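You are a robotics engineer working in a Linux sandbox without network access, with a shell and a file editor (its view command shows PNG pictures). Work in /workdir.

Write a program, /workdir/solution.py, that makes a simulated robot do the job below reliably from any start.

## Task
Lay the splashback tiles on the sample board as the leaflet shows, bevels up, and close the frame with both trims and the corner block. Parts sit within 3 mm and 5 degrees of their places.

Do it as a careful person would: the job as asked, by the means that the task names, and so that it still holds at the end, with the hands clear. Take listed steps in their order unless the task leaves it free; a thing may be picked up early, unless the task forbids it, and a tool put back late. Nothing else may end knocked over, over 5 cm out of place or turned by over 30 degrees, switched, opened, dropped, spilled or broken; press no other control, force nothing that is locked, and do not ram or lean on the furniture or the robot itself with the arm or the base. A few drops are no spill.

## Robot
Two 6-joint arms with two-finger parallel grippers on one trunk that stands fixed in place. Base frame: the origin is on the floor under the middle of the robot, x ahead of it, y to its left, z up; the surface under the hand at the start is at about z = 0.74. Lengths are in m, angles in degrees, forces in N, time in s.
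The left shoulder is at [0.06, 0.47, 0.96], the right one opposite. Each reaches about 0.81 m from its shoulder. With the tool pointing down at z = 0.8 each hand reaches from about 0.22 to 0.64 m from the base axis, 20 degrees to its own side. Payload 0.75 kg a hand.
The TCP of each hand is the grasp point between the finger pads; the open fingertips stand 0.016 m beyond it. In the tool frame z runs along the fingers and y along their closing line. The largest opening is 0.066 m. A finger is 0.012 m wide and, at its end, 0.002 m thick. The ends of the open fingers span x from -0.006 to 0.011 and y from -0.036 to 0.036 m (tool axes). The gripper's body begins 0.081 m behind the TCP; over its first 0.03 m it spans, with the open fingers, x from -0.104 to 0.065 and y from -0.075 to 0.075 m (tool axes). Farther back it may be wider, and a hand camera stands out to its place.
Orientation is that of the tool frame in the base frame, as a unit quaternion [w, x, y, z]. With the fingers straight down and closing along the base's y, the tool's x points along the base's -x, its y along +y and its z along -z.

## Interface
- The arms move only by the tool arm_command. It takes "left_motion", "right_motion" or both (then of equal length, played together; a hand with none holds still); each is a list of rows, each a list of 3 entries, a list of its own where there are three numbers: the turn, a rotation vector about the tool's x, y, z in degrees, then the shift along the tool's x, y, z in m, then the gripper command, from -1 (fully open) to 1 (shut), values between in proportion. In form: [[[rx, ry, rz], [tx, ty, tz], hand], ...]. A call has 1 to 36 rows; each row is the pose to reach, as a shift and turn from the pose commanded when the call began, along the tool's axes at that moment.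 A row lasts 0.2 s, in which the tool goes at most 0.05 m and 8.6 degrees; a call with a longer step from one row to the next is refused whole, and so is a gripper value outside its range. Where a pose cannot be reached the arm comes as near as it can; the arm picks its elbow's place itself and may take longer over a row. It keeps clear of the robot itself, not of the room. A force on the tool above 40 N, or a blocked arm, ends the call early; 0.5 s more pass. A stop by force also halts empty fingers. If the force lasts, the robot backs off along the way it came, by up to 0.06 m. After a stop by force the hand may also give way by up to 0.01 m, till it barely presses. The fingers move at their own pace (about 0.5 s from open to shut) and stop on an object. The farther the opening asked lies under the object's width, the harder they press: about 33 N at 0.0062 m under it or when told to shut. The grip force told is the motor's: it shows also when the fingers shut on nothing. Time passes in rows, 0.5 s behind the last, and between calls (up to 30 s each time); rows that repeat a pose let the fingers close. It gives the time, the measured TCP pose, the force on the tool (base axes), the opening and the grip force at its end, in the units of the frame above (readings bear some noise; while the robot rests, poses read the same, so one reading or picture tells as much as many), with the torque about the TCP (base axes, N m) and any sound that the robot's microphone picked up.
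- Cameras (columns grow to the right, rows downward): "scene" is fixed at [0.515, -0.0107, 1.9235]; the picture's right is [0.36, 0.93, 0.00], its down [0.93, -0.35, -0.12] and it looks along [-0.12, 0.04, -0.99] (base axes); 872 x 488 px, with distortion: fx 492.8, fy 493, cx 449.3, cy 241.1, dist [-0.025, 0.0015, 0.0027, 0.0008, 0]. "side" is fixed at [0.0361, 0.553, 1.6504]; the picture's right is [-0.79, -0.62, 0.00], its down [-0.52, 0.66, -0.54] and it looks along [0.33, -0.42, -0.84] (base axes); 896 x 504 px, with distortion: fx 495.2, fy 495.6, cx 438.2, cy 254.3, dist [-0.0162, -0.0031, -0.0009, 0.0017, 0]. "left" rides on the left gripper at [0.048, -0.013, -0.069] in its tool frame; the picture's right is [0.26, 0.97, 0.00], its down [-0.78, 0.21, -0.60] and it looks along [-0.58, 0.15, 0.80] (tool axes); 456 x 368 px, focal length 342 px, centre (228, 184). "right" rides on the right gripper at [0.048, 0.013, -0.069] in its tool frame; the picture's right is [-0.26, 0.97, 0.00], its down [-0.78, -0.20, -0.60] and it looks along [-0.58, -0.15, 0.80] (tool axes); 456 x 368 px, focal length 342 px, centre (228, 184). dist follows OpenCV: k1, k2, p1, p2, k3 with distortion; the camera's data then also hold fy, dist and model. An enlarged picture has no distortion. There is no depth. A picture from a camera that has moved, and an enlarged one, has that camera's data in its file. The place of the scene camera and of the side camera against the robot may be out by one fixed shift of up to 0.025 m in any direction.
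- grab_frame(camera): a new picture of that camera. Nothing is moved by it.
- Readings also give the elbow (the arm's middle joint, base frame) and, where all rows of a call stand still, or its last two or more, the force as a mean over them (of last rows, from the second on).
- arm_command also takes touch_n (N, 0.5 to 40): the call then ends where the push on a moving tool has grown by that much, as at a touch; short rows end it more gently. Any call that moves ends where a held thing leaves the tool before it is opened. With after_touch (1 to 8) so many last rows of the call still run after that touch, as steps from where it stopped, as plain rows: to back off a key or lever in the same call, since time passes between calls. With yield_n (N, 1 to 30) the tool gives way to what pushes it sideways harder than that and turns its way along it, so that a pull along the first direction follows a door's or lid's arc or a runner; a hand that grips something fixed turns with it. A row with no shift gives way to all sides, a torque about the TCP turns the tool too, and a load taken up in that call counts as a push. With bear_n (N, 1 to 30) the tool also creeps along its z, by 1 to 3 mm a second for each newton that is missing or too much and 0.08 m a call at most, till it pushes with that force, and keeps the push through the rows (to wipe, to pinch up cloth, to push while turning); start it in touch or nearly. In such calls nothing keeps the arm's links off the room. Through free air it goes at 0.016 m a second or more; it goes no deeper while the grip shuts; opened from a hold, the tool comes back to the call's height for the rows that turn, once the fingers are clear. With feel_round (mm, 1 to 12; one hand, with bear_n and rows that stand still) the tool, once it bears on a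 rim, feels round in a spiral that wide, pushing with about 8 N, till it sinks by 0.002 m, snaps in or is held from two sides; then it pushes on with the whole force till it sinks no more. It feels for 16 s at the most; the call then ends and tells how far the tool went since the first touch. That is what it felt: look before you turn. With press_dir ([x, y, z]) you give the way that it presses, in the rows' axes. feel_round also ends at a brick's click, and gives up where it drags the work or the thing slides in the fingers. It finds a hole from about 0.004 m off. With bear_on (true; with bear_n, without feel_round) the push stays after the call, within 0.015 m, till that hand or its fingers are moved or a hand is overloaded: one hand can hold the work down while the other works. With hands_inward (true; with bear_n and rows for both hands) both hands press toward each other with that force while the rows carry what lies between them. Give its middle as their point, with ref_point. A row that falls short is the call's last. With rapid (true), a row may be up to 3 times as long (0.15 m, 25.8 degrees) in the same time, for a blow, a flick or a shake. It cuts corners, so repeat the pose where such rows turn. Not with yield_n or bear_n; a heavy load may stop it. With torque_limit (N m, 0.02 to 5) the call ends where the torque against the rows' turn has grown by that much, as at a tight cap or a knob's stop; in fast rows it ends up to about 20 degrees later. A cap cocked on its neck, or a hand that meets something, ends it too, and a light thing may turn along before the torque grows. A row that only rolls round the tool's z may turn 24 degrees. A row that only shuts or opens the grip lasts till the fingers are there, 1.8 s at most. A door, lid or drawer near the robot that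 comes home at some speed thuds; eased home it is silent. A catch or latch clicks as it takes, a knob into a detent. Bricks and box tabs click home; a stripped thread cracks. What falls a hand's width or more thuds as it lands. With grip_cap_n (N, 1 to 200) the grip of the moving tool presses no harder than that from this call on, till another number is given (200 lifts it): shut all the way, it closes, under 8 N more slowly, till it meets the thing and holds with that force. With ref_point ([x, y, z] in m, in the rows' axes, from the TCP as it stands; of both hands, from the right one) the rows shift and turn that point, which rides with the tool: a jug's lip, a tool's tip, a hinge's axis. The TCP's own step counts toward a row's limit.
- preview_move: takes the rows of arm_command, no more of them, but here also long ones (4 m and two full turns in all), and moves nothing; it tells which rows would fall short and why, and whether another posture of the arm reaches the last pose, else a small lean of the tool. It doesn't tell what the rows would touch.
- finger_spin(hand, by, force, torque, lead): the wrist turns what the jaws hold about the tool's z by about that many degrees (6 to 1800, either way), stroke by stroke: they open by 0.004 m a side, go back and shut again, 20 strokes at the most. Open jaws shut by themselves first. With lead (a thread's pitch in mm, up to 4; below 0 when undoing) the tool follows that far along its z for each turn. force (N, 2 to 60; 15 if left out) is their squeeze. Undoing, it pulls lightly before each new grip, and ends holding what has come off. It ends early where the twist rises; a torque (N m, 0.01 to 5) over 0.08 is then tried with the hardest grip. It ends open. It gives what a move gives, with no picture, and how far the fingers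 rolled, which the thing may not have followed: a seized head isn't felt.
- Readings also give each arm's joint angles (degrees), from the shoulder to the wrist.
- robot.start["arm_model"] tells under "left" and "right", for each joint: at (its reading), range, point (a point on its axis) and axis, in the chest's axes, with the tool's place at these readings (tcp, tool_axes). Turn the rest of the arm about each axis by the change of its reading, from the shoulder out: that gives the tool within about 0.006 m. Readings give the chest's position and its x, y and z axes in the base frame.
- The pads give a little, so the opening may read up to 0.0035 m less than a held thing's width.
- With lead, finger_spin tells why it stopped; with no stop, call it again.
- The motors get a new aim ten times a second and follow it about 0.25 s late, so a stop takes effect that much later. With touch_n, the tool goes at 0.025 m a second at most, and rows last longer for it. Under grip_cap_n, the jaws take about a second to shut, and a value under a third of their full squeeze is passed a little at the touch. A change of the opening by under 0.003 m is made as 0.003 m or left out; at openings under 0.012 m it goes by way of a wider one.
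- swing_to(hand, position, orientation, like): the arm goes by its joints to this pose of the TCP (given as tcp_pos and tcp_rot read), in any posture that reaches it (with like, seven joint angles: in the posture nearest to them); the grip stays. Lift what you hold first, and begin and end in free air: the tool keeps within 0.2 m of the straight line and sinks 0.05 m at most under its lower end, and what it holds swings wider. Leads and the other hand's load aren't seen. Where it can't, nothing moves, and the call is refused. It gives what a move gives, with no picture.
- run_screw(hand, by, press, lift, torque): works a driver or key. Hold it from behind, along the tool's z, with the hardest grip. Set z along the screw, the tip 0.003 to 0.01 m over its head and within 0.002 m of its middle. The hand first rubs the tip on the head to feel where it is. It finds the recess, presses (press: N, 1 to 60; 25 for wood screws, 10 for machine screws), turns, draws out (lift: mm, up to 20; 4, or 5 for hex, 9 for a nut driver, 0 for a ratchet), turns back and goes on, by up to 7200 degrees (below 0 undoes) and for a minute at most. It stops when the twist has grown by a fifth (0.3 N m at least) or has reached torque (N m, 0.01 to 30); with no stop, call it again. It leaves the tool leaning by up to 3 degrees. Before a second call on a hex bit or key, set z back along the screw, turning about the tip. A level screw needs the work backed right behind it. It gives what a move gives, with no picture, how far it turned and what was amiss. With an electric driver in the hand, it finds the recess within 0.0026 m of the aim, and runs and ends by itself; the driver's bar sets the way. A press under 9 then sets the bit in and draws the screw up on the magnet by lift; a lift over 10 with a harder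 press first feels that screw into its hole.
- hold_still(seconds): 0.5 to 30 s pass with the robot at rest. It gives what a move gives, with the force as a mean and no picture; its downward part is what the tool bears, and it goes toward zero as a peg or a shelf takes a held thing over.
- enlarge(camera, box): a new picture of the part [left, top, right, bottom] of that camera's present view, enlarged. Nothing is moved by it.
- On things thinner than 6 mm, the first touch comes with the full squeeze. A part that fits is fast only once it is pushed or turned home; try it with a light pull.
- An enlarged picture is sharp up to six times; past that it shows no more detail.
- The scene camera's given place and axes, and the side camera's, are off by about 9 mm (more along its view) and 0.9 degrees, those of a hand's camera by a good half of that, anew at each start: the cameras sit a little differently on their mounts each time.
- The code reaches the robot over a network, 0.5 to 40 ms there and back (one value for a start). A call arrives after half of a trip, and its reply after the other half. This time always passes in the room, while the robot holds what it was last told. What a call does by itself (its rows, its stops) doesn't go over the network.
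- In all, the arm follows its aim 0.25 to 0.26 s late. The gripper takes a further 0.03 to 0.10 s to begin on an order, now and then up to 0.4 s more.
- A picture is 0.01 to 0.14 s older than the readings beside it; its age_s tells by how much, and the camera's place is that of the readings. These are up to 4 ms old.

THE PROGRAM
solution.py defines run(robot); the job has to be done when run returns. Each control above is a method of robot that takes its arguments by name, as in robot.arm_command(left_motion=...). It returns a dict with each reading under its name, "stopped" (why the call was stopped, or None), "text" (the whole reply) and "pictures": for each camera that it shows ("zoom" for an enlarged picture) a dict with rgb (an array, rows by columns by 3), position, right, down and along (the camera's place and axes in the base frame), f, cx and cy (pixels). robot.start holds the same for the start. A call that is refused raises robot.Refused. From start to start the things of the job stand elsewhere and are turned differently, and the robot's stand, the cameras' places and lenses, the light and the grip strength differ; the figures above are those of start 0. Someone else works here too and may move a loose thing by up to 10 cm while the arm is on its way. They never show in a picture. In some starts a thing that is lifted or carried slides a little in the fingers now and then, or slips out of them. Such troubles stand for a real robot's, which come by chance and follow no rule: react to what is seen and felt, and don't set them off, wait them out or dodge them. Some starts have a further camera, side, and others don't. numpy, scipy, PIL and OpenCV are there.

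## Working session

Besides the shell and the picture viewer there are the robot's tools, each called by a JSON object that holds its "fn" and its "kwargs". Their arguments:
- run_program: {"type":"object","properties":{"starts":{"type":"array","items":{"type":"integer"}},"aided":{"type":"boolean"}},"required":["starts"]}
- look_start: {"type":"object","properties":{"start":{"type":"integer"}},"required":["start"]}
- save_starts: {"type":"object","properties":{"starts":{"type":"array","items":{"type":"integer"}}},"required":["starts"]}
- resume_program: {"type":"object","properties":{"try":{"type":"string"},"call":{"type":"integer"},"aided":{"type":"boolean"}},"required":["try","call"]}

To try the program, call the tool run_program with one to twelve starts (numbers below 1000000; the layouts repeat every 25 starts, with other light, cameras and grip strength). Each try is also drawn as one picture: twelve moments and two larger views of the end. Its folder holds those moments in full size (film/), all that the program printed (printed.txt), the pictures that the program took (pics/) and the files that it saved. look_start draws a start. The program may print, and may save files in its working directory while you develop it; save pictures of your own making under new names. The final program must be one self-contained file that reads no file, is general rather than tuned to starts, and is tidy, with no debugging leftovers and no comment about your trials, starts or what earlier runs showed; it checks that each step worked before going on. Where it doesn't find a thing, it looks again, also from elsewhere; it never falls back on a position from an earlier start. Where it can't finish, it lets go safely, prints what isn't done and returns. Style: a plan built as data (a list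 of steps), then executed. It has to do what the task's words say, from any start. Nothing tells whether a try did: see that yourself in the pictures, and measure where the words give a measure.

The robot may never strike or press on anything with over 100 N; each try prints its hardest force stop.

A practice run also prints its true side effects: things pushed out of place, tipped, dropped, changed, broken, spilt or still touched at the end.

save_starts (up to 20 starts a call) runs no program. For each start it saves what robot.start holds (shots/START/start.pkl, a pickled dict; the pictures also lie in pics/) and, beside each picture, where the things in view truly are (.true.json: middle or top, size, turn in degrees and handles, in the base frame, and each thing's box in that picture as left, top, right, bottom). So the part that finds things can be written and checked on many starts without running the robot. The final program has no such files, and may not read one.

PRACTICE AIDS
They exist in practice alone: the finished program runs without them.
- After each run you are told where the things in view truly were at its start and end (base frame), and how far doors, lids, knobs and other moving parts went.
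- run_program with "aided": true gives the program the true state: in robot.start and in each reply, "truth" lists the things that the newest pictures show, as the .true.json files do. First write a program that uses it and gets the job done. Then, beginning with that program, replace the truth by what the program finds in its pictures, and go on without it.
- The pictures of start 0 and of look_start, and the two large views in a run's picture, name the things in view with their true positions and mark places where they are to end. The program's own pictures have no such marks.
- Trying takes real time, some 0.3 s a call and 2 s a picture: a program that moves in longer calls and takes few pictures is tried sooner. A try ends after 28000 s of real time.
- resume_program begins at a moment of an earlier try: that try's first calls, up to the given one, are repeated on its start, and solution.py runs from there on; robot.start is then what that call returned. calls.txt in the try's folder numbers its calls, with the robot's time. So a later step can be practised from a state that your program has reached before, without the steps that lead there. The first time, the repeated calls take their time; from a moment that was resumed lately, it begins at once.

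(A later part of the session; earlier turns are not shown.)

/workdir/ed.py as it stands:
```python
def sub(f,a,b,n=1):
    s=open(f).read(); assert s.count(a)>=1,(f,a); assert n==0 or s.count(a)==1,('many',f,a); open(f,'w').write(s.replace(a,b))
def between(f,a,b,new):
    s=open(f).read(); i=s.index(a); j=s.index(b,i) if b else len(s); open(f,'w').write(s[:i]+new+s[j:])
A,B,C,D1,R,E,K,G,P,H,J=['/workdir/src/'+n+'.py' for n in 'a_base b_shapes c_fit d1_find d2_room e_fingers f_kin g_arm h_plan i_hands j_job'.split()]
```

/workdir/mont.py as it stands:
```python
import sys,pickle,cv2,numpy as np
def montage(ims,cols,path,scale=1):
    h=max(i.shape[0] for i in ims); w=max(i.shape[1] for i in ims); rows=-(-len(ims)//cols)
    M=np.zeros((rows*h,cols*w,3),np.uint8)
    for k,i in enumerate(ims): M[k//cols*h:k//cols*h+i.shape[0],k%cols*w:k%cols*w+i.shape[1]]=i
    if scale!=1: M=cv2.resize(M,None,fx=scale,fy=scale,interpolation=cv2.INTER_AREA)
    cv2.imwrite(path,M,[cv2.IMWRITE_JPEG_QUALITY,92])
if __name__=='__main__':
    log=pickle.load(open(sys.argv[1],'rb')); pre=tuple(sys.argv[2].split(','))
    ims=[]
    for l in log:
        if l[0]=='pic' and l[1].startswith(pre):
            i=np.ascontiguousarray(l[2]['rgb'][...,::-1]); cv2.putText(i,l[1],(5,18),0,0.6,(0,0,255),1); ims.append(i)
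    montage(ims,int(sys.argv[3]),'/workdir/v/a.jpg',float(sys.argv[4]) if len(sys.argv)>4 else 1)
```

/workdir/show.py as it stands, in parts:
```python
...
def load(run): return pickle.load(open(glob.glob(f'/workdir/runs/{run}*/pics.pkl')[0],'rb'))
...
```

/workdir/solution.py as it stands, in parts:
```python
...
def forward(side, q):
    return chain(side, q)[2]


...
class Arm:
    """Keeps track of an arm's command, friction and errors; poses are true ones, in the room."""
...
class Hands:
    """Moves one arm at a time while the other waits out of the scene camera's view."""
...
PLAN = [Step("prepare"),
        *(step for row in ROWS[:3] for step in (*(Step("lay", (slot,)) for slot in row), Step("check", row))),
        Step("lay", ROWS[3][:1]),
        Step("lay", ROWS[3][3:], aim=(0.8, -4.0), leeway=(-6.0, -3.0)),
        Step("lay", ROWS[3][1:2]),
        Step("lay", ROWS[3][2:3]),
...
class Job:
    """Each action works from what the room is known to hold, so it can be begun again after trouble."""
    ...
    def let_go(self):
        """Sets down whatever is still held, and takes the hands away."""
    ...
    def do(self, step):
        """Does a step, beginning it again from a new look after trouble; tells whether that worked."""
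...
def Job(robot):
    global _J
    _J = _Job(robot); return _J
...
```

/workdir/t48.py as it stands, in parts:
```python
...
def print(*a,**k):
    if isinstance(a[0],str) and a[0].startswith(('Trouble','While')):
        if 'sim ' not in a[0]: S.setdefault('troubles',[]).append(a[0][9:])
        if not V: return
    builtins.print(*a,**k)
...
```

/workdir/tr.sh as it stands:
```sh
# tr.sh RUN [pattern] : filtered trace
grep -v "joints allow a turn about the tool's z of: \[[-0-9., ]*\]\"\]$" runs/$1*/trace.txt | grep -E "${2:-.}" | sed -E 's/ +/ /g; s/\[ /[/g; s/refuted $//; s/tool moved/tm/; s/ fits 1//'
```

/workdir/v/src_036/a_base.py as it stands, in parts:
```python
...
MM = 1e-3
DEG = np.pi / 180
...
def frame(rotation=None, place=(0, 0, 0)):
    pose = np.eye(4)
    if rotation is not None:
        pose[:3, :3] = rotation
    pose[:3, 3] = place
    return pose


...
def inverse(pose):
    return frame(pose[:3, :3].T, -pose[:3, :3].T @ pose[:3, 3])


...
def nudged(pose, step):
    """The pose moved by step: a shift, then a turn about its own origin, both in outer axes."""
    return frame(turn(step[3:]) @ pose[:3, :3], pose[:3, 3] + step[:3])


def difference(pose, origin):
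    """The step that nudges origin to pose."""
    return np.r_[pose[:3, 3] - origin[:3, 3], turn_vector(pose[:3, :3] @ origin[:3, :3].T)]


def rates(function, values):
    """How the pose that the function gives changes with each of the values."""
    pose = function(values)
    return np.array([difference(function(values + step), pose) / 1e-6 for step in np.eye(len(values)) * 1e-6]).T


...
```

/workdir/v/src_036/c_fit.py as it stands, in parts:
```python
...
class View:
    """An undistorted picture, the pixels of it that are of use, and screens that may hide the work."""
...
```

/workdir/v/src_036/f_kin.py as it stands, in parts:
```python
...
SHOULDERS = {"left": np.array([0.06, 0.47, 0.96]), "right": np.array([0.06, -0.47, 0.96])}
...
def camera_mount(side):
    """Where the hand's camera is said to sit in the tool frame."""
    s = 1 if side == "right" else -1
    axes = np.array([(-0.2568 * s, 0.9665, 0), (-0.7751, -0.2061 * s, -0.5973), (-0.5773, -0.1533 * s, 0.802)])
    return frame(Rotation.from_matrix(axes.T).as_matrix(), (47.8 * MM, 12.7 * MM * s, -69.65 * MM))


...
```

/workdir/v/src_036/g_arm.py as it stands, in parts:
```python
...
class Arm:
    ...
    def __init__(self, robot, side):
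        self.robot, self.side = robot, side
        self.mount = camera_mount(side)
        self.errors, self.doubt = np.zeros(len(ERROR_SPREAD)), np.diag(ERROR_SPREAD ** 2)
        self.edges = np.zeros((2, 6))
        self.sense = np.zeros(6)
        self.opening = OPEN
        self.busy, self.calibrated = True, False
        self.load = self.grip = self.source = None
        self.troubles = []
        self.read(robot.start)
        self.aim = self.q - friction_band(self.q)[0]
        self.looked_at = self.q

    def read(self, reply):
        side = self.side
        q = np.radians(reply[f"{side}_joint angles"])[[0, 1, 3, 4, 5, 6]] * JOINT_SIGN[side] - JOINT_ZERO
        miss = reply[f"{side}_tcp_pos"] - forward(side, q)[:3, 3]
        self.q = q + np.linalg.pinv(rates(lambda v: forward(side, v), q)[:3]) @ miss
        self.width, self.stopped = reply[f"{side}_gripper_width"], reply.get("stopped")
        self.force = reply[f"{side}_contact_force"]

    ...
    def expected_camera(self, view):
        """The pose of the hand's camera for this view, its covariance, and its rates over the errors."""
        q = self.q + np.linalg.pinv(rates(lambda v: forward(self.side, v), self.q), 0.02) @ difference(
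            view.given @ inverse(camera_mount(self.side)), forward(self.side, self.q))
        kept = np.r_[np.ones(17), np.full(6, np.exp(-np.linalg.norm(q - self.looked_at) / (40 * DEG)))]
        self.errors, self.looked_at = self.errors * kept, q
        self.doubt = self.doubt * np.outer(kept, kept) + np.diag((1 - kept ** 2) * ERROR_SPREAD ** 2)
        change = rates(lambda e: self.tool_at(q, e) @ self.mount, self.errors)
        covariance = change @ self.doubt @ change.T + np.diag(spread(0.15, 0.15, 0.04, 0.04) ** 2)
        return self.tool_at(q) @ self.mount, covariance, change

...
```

View /workdir/v/a.jpg

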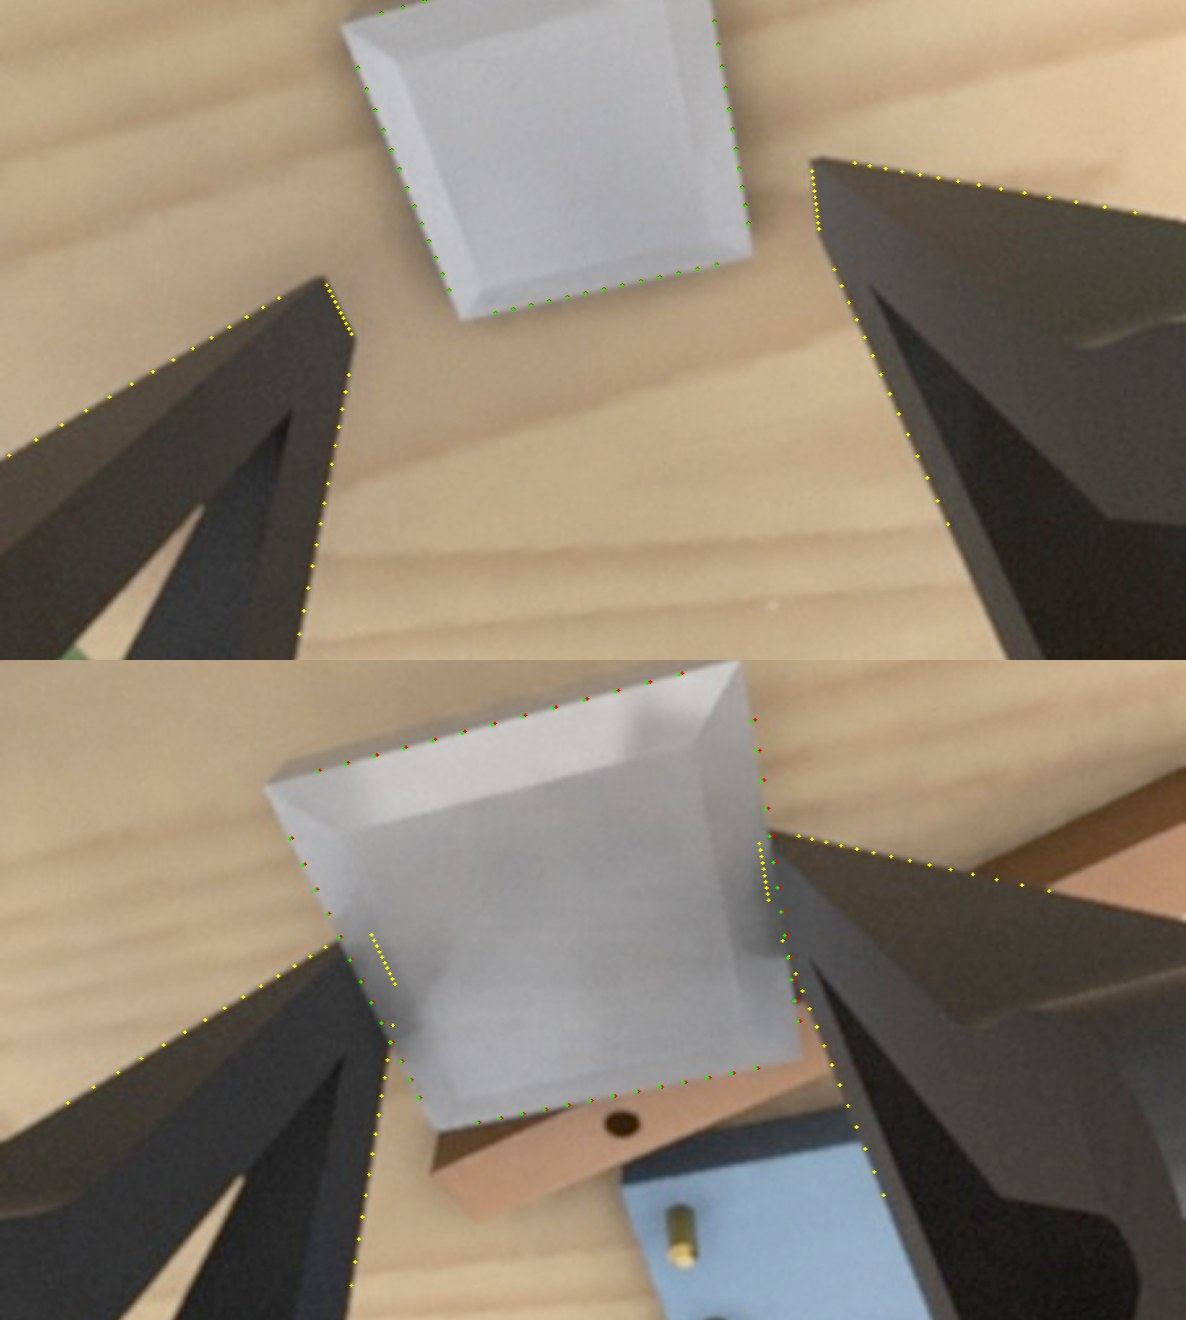

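```bash
cd /workdir && cat src/f_kin.py | sed -n 1,70p; cat > t77.py <<'EOF'
from devlib import *
import sys,re,ast
for d in sorted(glob.glob('runs/03[3-7]_start*')):
    out=[]
    # the start's reading is not saved; compare the given cameras of the two hands with calls.txt if there
    print(d, open(d+'/calls.txt').read()[:400]); break
EOF
python3 t77.py
```

```text
# ---------------------------------------------------------------- arm kinematics

UPPER_ARM, FOREARM, WRIST_TO_TCP = 0.30585, 0.3, 0.19973
TOOL_IN_WRIST = np.array([[0, 0, 1.0], [0, 1, 0], [-1, 0, 0]])
SHOULDERS = {"left": np.array([0.06, 0.47, 0.96]), "right": np.array([0.06, -0.47, 0.96])}


def chain(side, q):
    """Elbow, wrist and tool pose. Joints: azimuth, shoulder, elbow, roll, pitch, roll; zero is straight ahead."""
    rotation = rot_z(q[0]) @ rot_y(q[1])
    elbow = SHOULDERS[side] + rotation[:, 0] * UPPER_ARM
    rotation = rotation @ rot_y(q[2])
    wrist = elbow + rotation[:, 0] * FOREARM
    rotation = rotation @ rot_x(q[3]) @ rot_y(q[4]) @ rot_x(q[5])
    return elbow, wrist, frame(rotation @ TOOL_IN_WRIST, wrist + rotation[:, 0] * WRIST_TO_TCP)


def forward(side, q):
    return chain(side, q)[2]


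def joints_for(side, pose):
    """Elbow-up joint angles; beyond reach the elbow comes out as zero."""
    wrist = pose[:3, 3] - WRIST_TO_TCP * pose[:3, 2] - SHOULDERS[side]
    bend = np.arccos(np.clip((wrist @ wrist - UPPER_ARM ** 2 - FOREARM ** 2) / (2 * UPPER_ARM * FOREARM), -1, 1))
    lift = -np.arctan2(wrist[2], np.hypot(*wrist[:2])) \
        - np.arctan2(FOREARM * np.sin(bend), UPPER_ARM + FOREARM * np.cos(bend))
    azimuth = np.arctan2(wrist[1], wrist[0])
    m = (rot_z(azimuth) @ rot_y(lift + bend)).T @ pose[:3, :3] @ TOOL_IN_WRIST.T
    return np.array([azimuth, lift, bend, np.arctan2(m[1, 0], -m[2, 0]),
                     np.arccos(np.clip(m[0, 0], -1, 1)), np.arctan2(m[0, 1], m[0, 2])])


def camera_mount(side):
    """Where the hand's camera is said to sit in the tool frame."""
    s = 1 if side == "right" else -1
    axes = np.array([(-0.2568 * s, 0.9665, 0), (-0.7751, -0.2061 * s, -0.5973), (-0.5773, -0.1533 * s, 0.802)])
    return frame(Rotation.from_matrix(axes.T).as_matrix(), (47.8 * MM, 12.7 * MM * s, -69.65 * MM))


def friction_band(q):
    """Reading minus command of each joint: the middle of its range of rest, and half its width."""
    upper, fore = np.cos(q[1]), np.cos(q[1] + q[2])
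    hand = fore * np.cos(q[4]) - np.sin(q[1] + q[2]) * np.sin(q[4]) * np.cos(q[3])
    elbow = 4.1 * fore + 0.9 * hand
    shoulder = 6.95 * upper + elbow
    return (np.array([0, 0.137 * shoulder, 0.1 * elbow, 0, 0.4 * hand, 0]) * DEG,
            np.array([0.13, 0.1 * shoulder, 0.35, 0.14, 0.25, 0.2]) * DEG)
runs/033_start106 1 1.7 s swing_to
2 3.5 s swing_to
3 3.5 s enlarge
4 3.5 s enlarge
5 3.6 s enlarge
6 3.6 s enlarge
7 3.7 s enlarge
8 3.7 s enlarge
9 3.8 s enlarge
10 3.8 s enlarge
11 3.8 s enlarge
12 3.9 s enlarge
13 4.0 s enlarge
14 4.0 s enlarge
15 28.9 s arm_command
16 30.1 s arm_command
17 30.1 s grab_frame
18 31.2 s arm_command
19 31.3 s grab_frame
20 31.6 s grab_frame
21 35.5 s arm_command
22 35.5 s grab_fra
```

{"fn": "save_starts", "kwargs": {"starts": [188,199]}}

```text
shots/188: start.pkl, pics/000_scene.true.json, pics/000_right.true.json, pics/000_left.true.json, pics/000_side.true.json
shots/199: start.pkl, pics/000_scene.true.json, pics/000_right.true.json, pics/000_left.true.json, pics/000_side.true.json
```

```bash
cd /workdir && cat > t77.py <<'EOF'
# the given hand camera in the read tool frame, against the nominal mount
from devlib import *
import sys
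def given(start,side):
    w,x,y,z=start[f'{side}_tcp_rot']; tool=frame(Rotation.from_quat([x,y,z,w]).as_matrix(),start[f'{side}_tcp_pos'])
    return inverse(tool)@View(start['pictures'][side]).given
if __name__=='__main__':
  for n in sorted(int(d.split('/')[1]) for d in glob.glob('shots/*')):
    s=pickle.load(open(f'shots/{n}/start.pkl','rb'))
    d=[difference(given(s,side),camera_mount(side))/np.r_[[MM]*3,[DEG]*3] for side in SHOULDERS]
    if np.abs(d)[:,:3].max()>float(sys.argv[1]) or n>24: print(n,*np.round(d,1))
EOF
python3 t77.py 0.4
```

```text
0 [ 0.1  0.5 -0.4  0.1 -0.1 -0. ] [-0.1 -0.4 -0.6  0.1 -0.  -0.1]
1 [-0.1 -0.6 -0.2  0.   0.1  0. ] [ 0.3 -0.  -0.3 -0.1  0.1 -0. ]
4 [-0.4  0.2  0.1 -0.1 -0.  -0. ] [-0.2 -0.4 -0.  -0.   0.1 -0.1]
5 [-0.3 -0.9 -0.1  0.   0.1 -0.1] [ 0.3 -0.1 -0.2  0.   0.1 -0.1]
6 [-0.6 -0.2 -0.   0.1 -0.1  0. ] [ 0.2 -0.5 -0.3  0.   0.  -0. ]
7 [-0.   0.6 -0.2  0.   0.   0.1] [-0.4 -0.   0.  -0.1  0.   0.1]
9 [-0.3 -0.5 -0.3  0.   0.1 -0.1] [ 0.2 -0.2 -0.1  0.   0.  -0.1]
10 [-0.3  0.4 -0.1 -0.   0.1 -0. ] [-0.4  0.  -0.1 -0.   0.  -0.1]
11 [ 0.1 -0.6  0.1 -0.   0.1  0.1] [ 0.2  0.1 -0.1 -0.   0.1 -0. ]
12 [-0.6  0.4 -0.2  0.1  0.   0.1] [ 0.1 -0.6 -0.   0.1  0.   0.1]
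13 [ 0.5  0.5  0.2  0.  -0.1  0.1] [-0.2 -0.1 -0.1 -0.   0.   0. ]
14 [0.2 0.1 0.1 0.1 0.1 0. ] [-0.6  0.2 -0.   0.   0.1 -0.1]
15 [ 0.5 -0.1 -0.3 -0.   0.1 -0. ] [-0.2  0.3 -0.5  0.   0.1 -0.1]
16 [-2.1  1.1  2.6 -0.  -0.  -0. ] [-0.3 -0.6  0.1 -0.1  0.  -0.1]
17 [-0.9 -0.1 -0.1  0.   0.1 -0.1] [ 0.  -0.4 -0.1  0.   0.1 -0.1]
18 [ 0.4  0.5 -0.1 -0.   0.1  0. ] [-0.3  0.1 -0.2  0.   0.1 -0. ]
19 [ 1.9 -0.1  1.1  0.1  0.   0. ] [-0.1 -0.1  0.   0.1 -0.   0. ]
20 [ 0.5 -0.4 -0.1 -0.   0.1 -0.1] [ 0.1  0.4 -0.3 -0.1  0.   0. ]
21 [ 0.2  0.1 -0.1  0.   0.1  0. ] [-0.6 -0.1 -0.1  0.   0.1 -0.1]
22 [-0.4  0.5  0.1 -0.   0.1  0. ] [-0.1 -0.2 -0.1  0.   0.1 -0.1]
23 [ 0.7  0.1 -0.1 -0.   0.1  0.1] [-0.1  0.3 -0.1  0.   0.1 -0. ]
24 [-0.4 -0.4 -0.3  0.   0.   0. ] [ 0.1 -0.5 -0.3  0.   0.1  0. ]
188 [ 0.6 -0.4 -0.4  0.   0.1 -0. ] [-1.9 -0.2  2.4  0.1  0.1 -0.1]
199 [-0.3 -0.5 -0.3 -0.   0.1  0. ] [ 0.9  0.2  0.1 -0.   0.  -0.1]
```

```bash
cd /workdir && cat mk.sh; cp -r src v/src_037; cat src/*.py > solution.py; cat >> solution.py <<'EOF'


_D = {"left": [], "right": []}
_ec = Arm.expected_camera
def expected_camera(self, view):
    _D[self.side].append(difference(inverse(forward(self.side, self.q)) @ view.given, camera_mount(self.side)) / np.r_[[MM] * 3, [DEG] * 3])
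    return _ec(self, view)
Arm.expected_camera = expected_camera
def run(robot):
    np.set_printoptions(precision=2, suppress=True, linewidth=170)
    job = Job(robot)
    for step in PLAN[:1] + PLAN[1:4:2]:
        job.do(step)
    job.let_go()
    for side, d in _D.items():
        d = np.array(d)
        print(side, len(d), "mean", d.mean(0), "sd", d.std(0), "first", d[0])
EOF
```

```text
cd /workdir; cat src/*.py x_dev.py "$@" > solution.py; python3 -m py_compile solution.py
```

{"fn": "run_program", "kwargs": {"starts": [188,199,5,19]}}

```text
start 188: the program ran to its end; ended at 193 s after 109 calls; force stops 0; side effects: none; picture: runs/039_start188/film.png
truly, at the start (base frame, m): black tile middle [0.294, 0.477, 0.745], turned 172.0 degrees; black tile middle [0.427, 0.36, 0.745], turned 39.0 degrees; black tile middle [0.311, -0.163, 0.745], turned -159.0 degrees; grey half tile middle [0.382, -0.4, 0.745], turned -90.0 degrees; grey tile middle [0.299, 0.34, 0.745], turned -88.0 degrees; grey tile middle [0.458, 0.508, 0.745], turned -90.0 degrees; grey half tile middle [0.516, -0.143, 0.745], turned -80.0 degrees; black tile middle [0.544, 0.394, 0.745], turned -113.0 degrees; green tile middle [0.347, -0.277, 0.745], turned -102.0 degrees; black tile middle [0.657, 0.425, 0.745], turned 128.0 degrees; grey half tile middle [0.416, -0.14, 0.745], turned -9.0 degrees; grey tile middle [0.391, 0.519, 0.745], turned -90.0 degrees; grey tile middle [0.552, 0.577, 0.745], turned -68.0 degrees; grey half tile middle [0.636, -0.175, 0.745], turned -86.0 degrees; short oak trim middle [0.617, -0.333, 0.747], turned -32.0 degrees; long oak trim middle [0.299, 0.044, 0.747], turned 106.0 degrees
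truly, at the end (base frame, m): black tile middle [0.294, 0.477, 0.745], turned 172.0 degrees; black tile middle [0.427, 0.36, 0.745], turned 39.0 degrees; black tile middle [0.311, -0.163, 0.745], turned -159.0 degrees; grey half tile middle [0.382, -0.4, 0.745], turned -90.0 degrees; grey tile middle [0.299, 0.34, 0.745], turned -88.0 degrees; grey tile middle [0.458, 0.508, 0.745], turned -90.0 degrees; grey half tile middle [0.516, -0.143, 0.745], turned -80.0 degrees; black tile middle [0.54, 0.2, 0.757], turned -90.0 degrees; green tile middle [0.347, -0.277, 0.745], turned -102.0 degrees; black tile middle [0.54, 0.001, 0.757], turned 90.0 degrees; grey half tile middle [0.416, -0.14, 0.745], turned -9.0 degrees; grey tile middle [0.391, 0.519, 0.745], turned -90.0 degrees; grey tile middle [0.552, 0.577, 0.745], turned -68.0 degrees; grey half tile middle [0.636, -0.175, 0.745], turned -86.0 degrees; short oak trim middle [0.617, -0.333, 0.747], turned -32.0 degrees; long oak trim middle [0.299, 0.044, 0.747], turned 106.0 degrees
left 13 mean [ 0.1  -0.12 -0.15  0.01  0.01 -0.09] sd [0.27 0.52 0.19 0.04 0.05 0.03] first [ 0.46 -0.43 -0.03  0.01  0.02 -0.1 ]
right 6 mean [-2.01 -0.51  2.39  0.    0.03 -0.08] sd [0.29 0.34 0.14 0.04 0.03 0.06] first [-2.34 -0.19  2.39  0.01  0.04 -0.05]

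start 199: the program ran to its end; ended at 191 s after 117 calls; force stops 0; side effects: none; picture: runs/039_start199/film.png
truly, at the start (base frame, m): black tile middle [0.318, 0.474, 0.745], turned 96.0 degrees; black tile middle [0.401, 0.203, 0.745], turned -89.0 degrees; black tile middle [0.31, -0.211, 0.745], turned 98.0 degrees; grey half tile middle [0.405, -0.28, 0.745], turned -158.0 degrees; grey tile middle [0.294, 0.262, 0.745], turned 26.0 degrees; grey tile middle [0.482, 0.37, 0.745], turned -79.0 degrees; grey half tile middle [0.646, -0.395, 0.745], turned -149.0 degrees; black tile middle [0.724, 0.327, 0.745], turned -74.0 degrees; green tile middle [0.336, -0.506, 0.745], turned 109.0 degrees; black tile middle [0.613, 0.32, 0.745], turned -71.0 degrees; grey half tile middle [0.518, -0.3, 0.745], turned 132.0 degrees; grey tile middle [0.398, 0.413, 0.745], turned 82.0 degrees; grey tile middle [0.484, 0.227, 0.745], turned -70.0 degrees; grey half tile middle [0.459, -0.395, 0.745], turned 117.0 degrees; short oak trim middle [0.569, -0.479, 0.747], turned 166.0 degrees; long oak trim middle [0.285, 0.013, 0.747], turned 80.0 degrees
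truly, at the end (base frame, m): black tile middle [0.318, 0.474, 0.745], turned 96.0 degrees; black tile middle [0.401, 0.203, 0.745], turned -89.0 degrees; black tile middle [0.54, -0.148, 0.757], turned -90.0 degrees; grey half tile middle [0.405, -0.28, 0.745], turned -158.0 degrees; grey tile middle [0.294, 0.262, 0.745], turned 26.0 degrees; grey tile middle [0.482, 0.37, 0.745], turned -79.0 degrees; grey half tile middle [0.646, -0.395, 0.745], turned -149.0 degrees; black tile middle [0.724, 0.327, 0.745], turned -74.0 degrees; green tile middle [0.336, -0.506, 0.745], turned 109.0 degrees; black tile middle [0.54, 0.049, 0.757], turned -90.0 degrees; grey half tile middle [0.518, -0.3, 0.745], turned 132.0 degrees; grey tile middle [0.398, 0.413, 0.745], turned 82.0 degrees; grey tile middle [0.484, 0.227, 0.745], turned -70.0 degrees; grey half tile middle [0.459, -0.395, 0.745], turned 117.0 degrees; short oak trim middle [0.569, -0.479, 0.747], turned 166.0 degrees; long oak trim middle [0.285, 0.013, 0.747], turned 80.0 degrees
left 9 mean [-0.3   0.06  0.07  0.01  0.    0.02] sd [0.47 0.34 0.2  0.04 0.02 0.04] first [-0.48 -0.32  0.09  0.    0.02  0.01]
right 10 mean [ 0.06  0.11 -0.19 -0.02  0.01 -0.  ] sd [0.21 0.29 0.11 0.02 0.02 0.03] first [ 0.21  0.27 -0.33  0.02  0.02 -0.04]

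start 5: the program ran to its end; ended at 178 s after 107 calls; force stops 0; side effects: none; picture: runs/039_start5/film.png
truly, at the start (base frame, m): black tile middle [0.302, 0.31, 0.745], turned -3.0 degrees; black tile middle [0.38, 0.182, 0.745], turned -87.0 degrees; black tile middle [0.391, -0.38, 0.745], turned 80.0 degrees; grey half tile middle [0.378, -0.275, 0.745], turned 143.0 degrees; grey tile middle [0.285, 0.185, 0.745], turned 117.0 degrees; grey tile middle [0.452, 0.378, 0.745], turned -91.0 degrees; grey half tile middle [0.639, -0.275, 0.745], turned 169.0 degrees; black tile middle [0.576, 0.26, 0.745], turned -170.0 degrees; green tile middle [0.278, -0.575, 0.745], turned 69.0 degrees; black tile middle [0.602, 0.406, 0.745], turned 95.0 degrees; grey half tile middle [0.381, -0.497, 0.745], turned -154.0 degrees; grey tile middle [0.315, 0.456, 0.745], turned 162.0 degrees; grey tile middle [0.461, 0.23, 0.745], turned -98.0 degrees; grey half tile middle [0.516, -0.492, 0.745], turned 24.0 degrees; short oak trim middle [0.56, -0.372, 0.747], turned 178.0 degrees; long oak trim middle [0.272, -0.102, 0.747], turned -95.0 degrees
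truly, at the end (base frame, m): black tile middle [0.302, 0.31, 0.745], turned -3.0 degrees; black tile middle [0.38, 0.182, 0.745], turned -87.0 degrees; black tile middle [0.54, -0.149, 0.757], turned 90.0 degrees; grey half tile middle [0.378, -0.275, 0.745], turned 143.0 degrees; grey tile middle [0.285, 0.185, 0.745], turned 117.0 degrees; grey tile middle [0.452, 0.378, 0.745], turned -91.0 degrees; grey half tile middle [0.639, -0.275, 0.745], turned 169.0 degrees; black tile middle [0.576, 0.26, 0.745], turned -170.0 degrees; green tile middle [0.278, -0.575, 0.745], turned 69.0 degrees; black tile middle [0.54, 0.049, 0.757], turned 90.0 degrees; grey half tile middle [0.381, -0.497, 0.745], turned -154.0 degrees; grey tile middle [0.315, 0.456, 0.745], turned 162.0 degrees; grey tile middle [0.461, 0.23, 0.745], turned -98.0 degrees; grey half tile middle [0.516, -0.492, 0.745], turned 24.0 degrees; short oak trim middle [0.56, -0.372, 0.747], turned 178.0 degrees; long oak trim middle [0.272, -0.102, 0.747], turned -95.0 degrees
left 9 mean [-0.43  0.08  0.03  0.02  0.01 -0.07] sd [0.41 0.38 0.15 0.05 0.03 0.05] first [-0.74  0.03 -0.19 -0.01  0.01 -0.06]
right 10 mean [ 0.16  0.12 -0.17 -0.04  0.01 -0.05] sd [0.19 0.28 0.15 0.03 0.05 0.04] first [ 0.34  0.3  -0.01 -0.08  0.11  0.  ]

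start 19: the program ran to its end; ended at 217 s after 126 calls; force stops 0; side effects: none; picture: runs/039_start19/film.png
truly, at the start (base frame, m): black tile middle [0.36, 0.338, 0.745], turned 111.0 degrees; black tile middle [0.442, 0.214, 0.745], turned -79.0 degrees; black tile middle [0.335, -0.275, 0.745], turned -97.0 degrees; grey half tile middle [0.634, -0.317, 0.745], turned 106.0 degrees; grey tile middle [0.329, 0.208, 0.745], turned -85.0 degrees; grey tile middle [0.527, 0.363, 0.745], turned -103.0 degrees; grey half tile middle [0.644, -0.421, 0.745], turned -79.0 degrees; black tile middle [0.63, 0.197, 0.745], turned -86.0 degrees; green tile middle [0.429, -0.526, 0.745], turned -15.0 degrees; black tile middle [0.733, 0.372, 0.745], turned -96.0 degrees; grey half tile middle [0.358, -0.398, 0.745], turned -13.0 degrees; grey tile middle [0.472, 0.5, 0.745], turned 158.0 degrees; grey tile middle [0.538, 0.214, 0.745], turned -97.0 degrees; grey half tile middle [0.494, -0.343, 0.745], turned 136.0 degrees; short oak trim middle [0.531, -0.526, 0.747], turned -105.0 degrees; long oak trim middle [0.313, -0.027, 0.747], turned -91.0 degrees
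truly, at the end (base frame, m): black tile middle [0.589, 0.05, 0.757], turned -90.0 degrees; black tile middle [0.442, 0.214, 0.745], turned -79.0 degrees; black tile middle [0.59, -0.148, 0.757], turned 90.0 degrees; grey half tile middle [0.634, -0.317, 0.745], turned 106.0 degrees; grey tile middle [0.329, 0.208, 0.745], turned -85.0 degrees; grey tile middle [0.527, 0.363, 0.745], turned -103.0 degrees; grey half tile middle [0.644, -0.421, 0.745], turned -79.0 degrees; black tile middle [0.63, 0.197, 0.745], turned -86.0 degrees; green tile middle [0.429, -0.526, 0.745], turned -15.0 degrees; black tile middle [0.733, 0.372, 0.745], turned -96.0 degrees; grey half tile middle [0.358, -0.398, 0.745], turned -13.0 degrees; grey tile middle [0.472, 0.5, 0.745], turned 158.0 degrees; grey tile middle [0.538, 0.214, 0.745], turned -97.0 degrees; grey half tile middle [0.494, -0.343, 0.745], turned 136.0 degrees; short oak trim middle [0.531, -0.526, 0.747], turned -105.0 degrees; long oak trim middle [0.313, -0.027, 0.747], turned -91.0 degrees
left 10 mean [ 1.5  -0.45  1.01  0.01 -0.01 -0.01] sd [0.3  0.47 0.25 0.04 0.05 0.04] first [ 1.69 -0.45  0.9   0.01 -0.05 -0.  ]
right 10 mean [-0.02 -0.07  0.02  0.02  0.03 -0.01] sd [0.24 0.33 0.14 0.05 0.05 0.02] first [-0.39 -0.31  0.06  0.12  0.03 -0.03]
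```

```bash
cd /workdir; cat src/*.py > solution.py; cat >> solution.py <<'EOF'


def tool_of(r, side):
    w, x, y, z = r[f"{side}_tcp_rot"]
    return frame(Rotation.from_quat([x, y, z, w]).as_matrix(), r[f"{side}_tcp_pos"])
_gl = Hands.glance
def glance(self, arm):
    s = arm.side
    view, e = _gl(self, arm)
    g = self.robot.grab_frame(camera=s)
    h = self.robot.hold_still(seconds=0.5)
    g2 = self.robot.grab_frame(camera=s)
    d = lambda tool, given: (difference(inverse(tool) @ given, camera_mount(s))[:3] / MM)
    print(s, d(forward(s, arm.q), view.given), d(forward(s, arm.q), View(g["pictures"][s]).given), d(forward(s, arm.q), View(g2["pictures"][s]).given),
          d(tool_of(h, s), View(g2["pictures"][s]).given), [k for k in g if "tcp" in k][:1], g["pictures"][s]["position"], h[f"{s}_tcp_pos"])
    return view, e
Hands.glance = glance
def run(robot):
    np.set_printoptions(precision=5, suppress=True, linewidth=170)
    job = Job(robot)
    job.do(PLAN[0])
    job.let_go()
EOF
sed -i 's#\[:3\] / MM)$#[:3] / MM).round(1)#' solution.py; tail -18 solution.py | head -12
```

```text
    return frame(Rotation.from_quat([x, y, z, w]).as_matrix(), r[f"{side}_tcp_pos"])
_gl = Hands.glance
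def glance(self, arm):
    s = arm.side
    view, e = _gl(self, arm)
    g = self.robot.grab_frame(camera=s)
    h = self.robot.hold_still(seconds=0.5)
    g2 = self.robot.grab_frame(camera=s)
    d = lambda tool, given: (difference(inverse(tool) @ given, camera_mount(s))[:3] / MM).round(1)
    print(s, d(forward(s, arm.q), view.given), d(forward(s, arm.q), View(g["pictures"][s]).given), d(forward(s, arm.q), View(g2["pictures"][s]).given),
          d(tool_of(h, s), View(g2["pictures"][s]).given), [k for k in g if "tcp" in k][:1], g["pictures"][s]["position"], h[f"{s}_tcp_pos"])
    return view, e
```

{"fn": "run_program", "kwargs": {"starts": [5]}}

```text
start 5: the program ran to its end; ended at 92 s after 79 calls; force stops 0; side effects: none; picture: runs/040_start5/film.png
truly, at the start (base frame, m): black tile middle [0.302, 0.31, 0.745], turned -3.0 degrees; black tile middle [0.38, 0.182, 0.745], turned -87.0 degrees; black tile middle [0.391, -0.38, 0.745], turned 80.0 degrees; grey half tile middle [0.378, -0.275, 0.745], turned 143.0 degrees; grey tile middle [0.285, 0.185, 0.745], turned 117.0 degrees; grey tile middle [0.452, 0.378, 0.745], turned -91.0 degrees; grey half tile middle [0.639, -0.275, 0.745], turned 169.0 degrees; black tile middle [0.576, 0.26, 0.745], turned -170.0 degrees; green tile middle [0.278, -0.575, 0.745], turned 69.0 degrees; black tile middle [0.602, 0.406, 0.745], turned 95.0 degrees; grey half tile middle [0.381, -0.497, 0.745], turned -154.0 degrees; grey tile middle [0.315, 0.456, 0.745], turned 162.0 degrees; grey tile middle [0.461, 0.23, 0.745], turned -98.0 degrees; grey half tile middle [0.516, -0.492, 0.745], turned 24.0 degrees; short oak trim middle [0.56, -0.372, 0.747], turned 178.0 degrees; long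 oak trim middle [0.272, -0.102, 0.747], turned -95.0 degrees
truly, at the end (base frame, m): black tile middle [0.302, 0.31, 0.745], turned -3.0 degrees; black tile middle [0.38, 0.182, 0.745], turned -87.0 degrees; black tile middle [0.391, -0.38, 0.745], turned 80.0 degrees; grey half tile middle [0.378, -0.275, 0.745], turned 143.0 degrees; grey tile middle [0.285, 0.185, 0.745], turned 117.0 degrees; grey tile middle [0.452, 0.378, 0.745], turned -91.0 degrees; grey half tile middle [0.639, -0.275, 0.745], turned 169.0 degrees; black tile middle [0.576, 0.26, 0.745], turned -170.0 degrees; green tile middle [0.278, -0.575, 0.745], turned 69.0 degrees; black tile middle [0.602, 0.406, 0.745], turned 95.0 degrees; grey half tile middle [0.381, -0.497, 0.745], turned -154.0 degrees; grey tile middle [0.315, 0.456, 0.745], turned 162.0 degrees; grey tile middle [0.461, 0.23, 0.745], turned -98.0 degrees; grey half tile middle [0.516, -0.492, 0.745], turned 24.0 degrees; short oak trim middle [0.56, -0.372, 0.747], turned 178.0 degrees; long oak trim middle [0.272, -0.102, 0.747], turned -95.0 degrees
right [ 0.2  0.3 -0.2] [ 0.2  0.3 -0.2] [ 0.3  0.2 -0.1] [ 0.2  0.1 -0.2] [] [ 0.2601 -0.2795  0.994 ] [0.3135, -0.2504, 0.9335]
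right [0.1 0.2 0.1] [0.1 0.1 0.1] [ 0. -0. -0.] [-0.   0.1 -0.1] [] [ 0.3789 -0.2804  0.9214] [0.3719, -0.2228, 0.8586]
right [-0.2 -0.1 -0.4] [-0.2 -0.1 -0.4] [-0.2 -0.3 -0.6] [-0.1 -0.1 -0.2] [] [ 0.3944 -0.2739  0.9366] [0.3774, -0.2555, 0.855]
right [ 0.1 -0.2 -0.3] [ 0.1 -0.2 -0.3] [-0.1 -0.2  0.1] [ 0.  -0.1 -0.2] [] [ 0.2272 -0.345   0.8869] [0.291, -0.3808, 0.8417]
right [ 0.1  0.1 -0.2] [ 0.1  0.1 -0.2] [ 0.1  0.3 -0.3] [-0.   0.1 -0.2] [] [ 0.3349 -0.0988  0.9151] [0.3652, -0.1508, 0.8543]
left [-0.5 -0.1  0. ] [-0.6 -0.1 -0.1] [-0.8 -0.2 -0.2] [-0.5 -0.4  0. ] [] [0.283  0.1801 0.9955] [0.3307, 0.143, 0.9354]
left [-0.  -0.8 -0.3] [-0.1 -0.9 -0.4] [-0.5 -1.8 -0.5] [-0.4 -0.3 -0.3] [] [0.3229 0.0263 0.9191] [0.3723, 0.0582, 0.8571]
left [ 0.8 -0.2  0.2] [ 0.8 -0.2  0.2] [-0.2  0.7  0.4] [ 0.5 -0.3 -0.1] [] [0.322  0.3135 0.9356] [0.3037, 0.3304, 0.8526]
left [-0.5  0.3 -0.2] [-0.5  0.3 -0.2] [-0.3  0.1 -0.1] [-0.5  0.4 -0.2] [] [0.2376 0.3311 0.8864] [0.2608, 0.2626, 0.8413]
left [-0.1  0.3 -0.2] [-0.1  0.3 -0.1] [-0.1  0.5 -0.2] [-0.   0.3 -0.1] [] [0.4129 0.1917 0.9149] [0.3811, 0.141, 0.854]
```

```bash
cd /workdir && cat > e6.py <<'EOF'
from ed import *
sub(G,'''        """The pose of the hand's camera for this view, its covariance, and its rates over the errors."""
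        q = self.q + np.linalg.pinv(rates(lambda v: forward(self.side, v), self.q), 0.02) @ difference(
            view.given @ inverse(camera_mount(self.side)), forward(self.side, self.q))
''','''        """The pose of the hand's camera for this view, its covariance, and its rates over the errors.

        The arm creeps on after a reading; the view tells how far, once its usual offset is taken off.
        """
        read, nominal = forward(self.side, self.q), camera_mount(self.side)
        self.offsets.append(difference(inverse(read) @ view.given, nominal))
        crept = difference(view.given @ inverse(nudged(nominal, np.mean(self.offsets, 0))), read)
        q = self.q + np.linalg.pinv(rates(lambda v: forward(self.side, v), self.q), 0.02) @ crept
''')
sub(G,'''        self.mount = camera_mount(side)
''','''        self.mount, self.offsets = camera_mount(side), []
''')
sub(K,'''"""Where the hand's camera is said to sit in the tool frame."""''','''"""About where the hand's camera sits in the tool frame."""''')
EOF
python3 e6.py; grep -n "given" src/*.py | cut -c1-150; bash tr.sh 037_start199 | awk '$2>=466 && $2<=480' | cut -c1-200
```

```text
src/c_fit.py:12:        self.given = frame(Rotation.from_matrix(axes).as_matrix(), picture["position"])
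src/d2_room.py:110:        self.camera = self.whole.given
src/g_arm.py:73:        self.offsets.append(difference(inverse(read) @ view.given, nominal))
src/g_arm.py:74:        crept = difference(view.given @ inverse(nudged(nominal, np.mean(self.offsets, 0))), read)
 747.2 466 bear_on: height -0.3
 754.1 470 survey: pics to #126; 17 parts, missing []; laid: 0:1.1,0.9/-0.1 1:0.8,1.1/-0.3 2:0.8,-0.3/0.1 3:1.3,1.1/0.0 4:1.4,1.0/0.1 5:0.7,0.7/0.1 6:1.3,0.4/-0.1 7:1.7,0.6/0.0 8:1.3,0.7/-0.2
 754.1 470 CARRY left black tile [642.8 334.4 740. ] cost 3.2 tilt 43 off -13 spots 57
 761.3 472 look#127 True share 0.88 of 81 tm [0. -0.4 0.2] [-0.1 -0. -0. ] black tile [57. 13.] [58. 13.] vs guess [0.7 0.8 -0. 0. 0. 0. ] b(98.6 231.9 0.0 | 0.0 0.0 -74.3) 
 761.3 472 TAKE 
 763.1 474 look#128 True share 0.98 of 61 tm [0.1 0.3 0.1] [0. -0. 0.] black tile [47. 13.] [48. 13.] vs guess [-0.1 -0.2 -0. -0. 0. -0.1] b(98.4 231.7 0.0 | 0.0 0.0 -74.5) 
 763.1 474 settle x0 [-0. 1.] -> [-0. 1.]
 764.7 475 glide: miss [1.5 1.2 1. ] rot [0.5 -0.5 -0.1] F [-5.5 0.7 3. ]
 764.7 475 descend: miss [1.5 1.2 1. ] rot [0.5 -0.5 -0.1] F [-5.5 0.7 3. ]
 765.8 476 set_fingers: asked 40.1 width 48.0 force 27.5
 765.8 476 take: width 48.0 miss [2.6 1. 0.7] rot [0.4 -0.8 -0. ] F [-5.7 0.3 4. ]
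 765.8 476 PUT 
 771.3 478 look#129 True share 0.90 of 243 tm [-0. 0.2 -0.5] [-0.2 0.1 0.1] black tile [32. 13.] [36. 13.] vs guess [0.4 3.1 -1.4 3.6 0.2 0.1] b(-160.7 -248.2 36.2 | -0.3 3.8 -90.0) slot[-36.4 -0.3 24
 771.3 478 !! trouble in put the black tile cannot be set down as it is held
 771.3 478 !! trouble in carry the black tile cannot be set down as it is held
 771.3 478 PRINT Trouble: the black tile cannot be set down as it is held.
 771.3 478 LET_GO 
 772.5 479 glide: miss [-1.1 1.5 -0.3] rot [0.4 0.1 -0.1] F [11.1 -13.5 -6. ]
```

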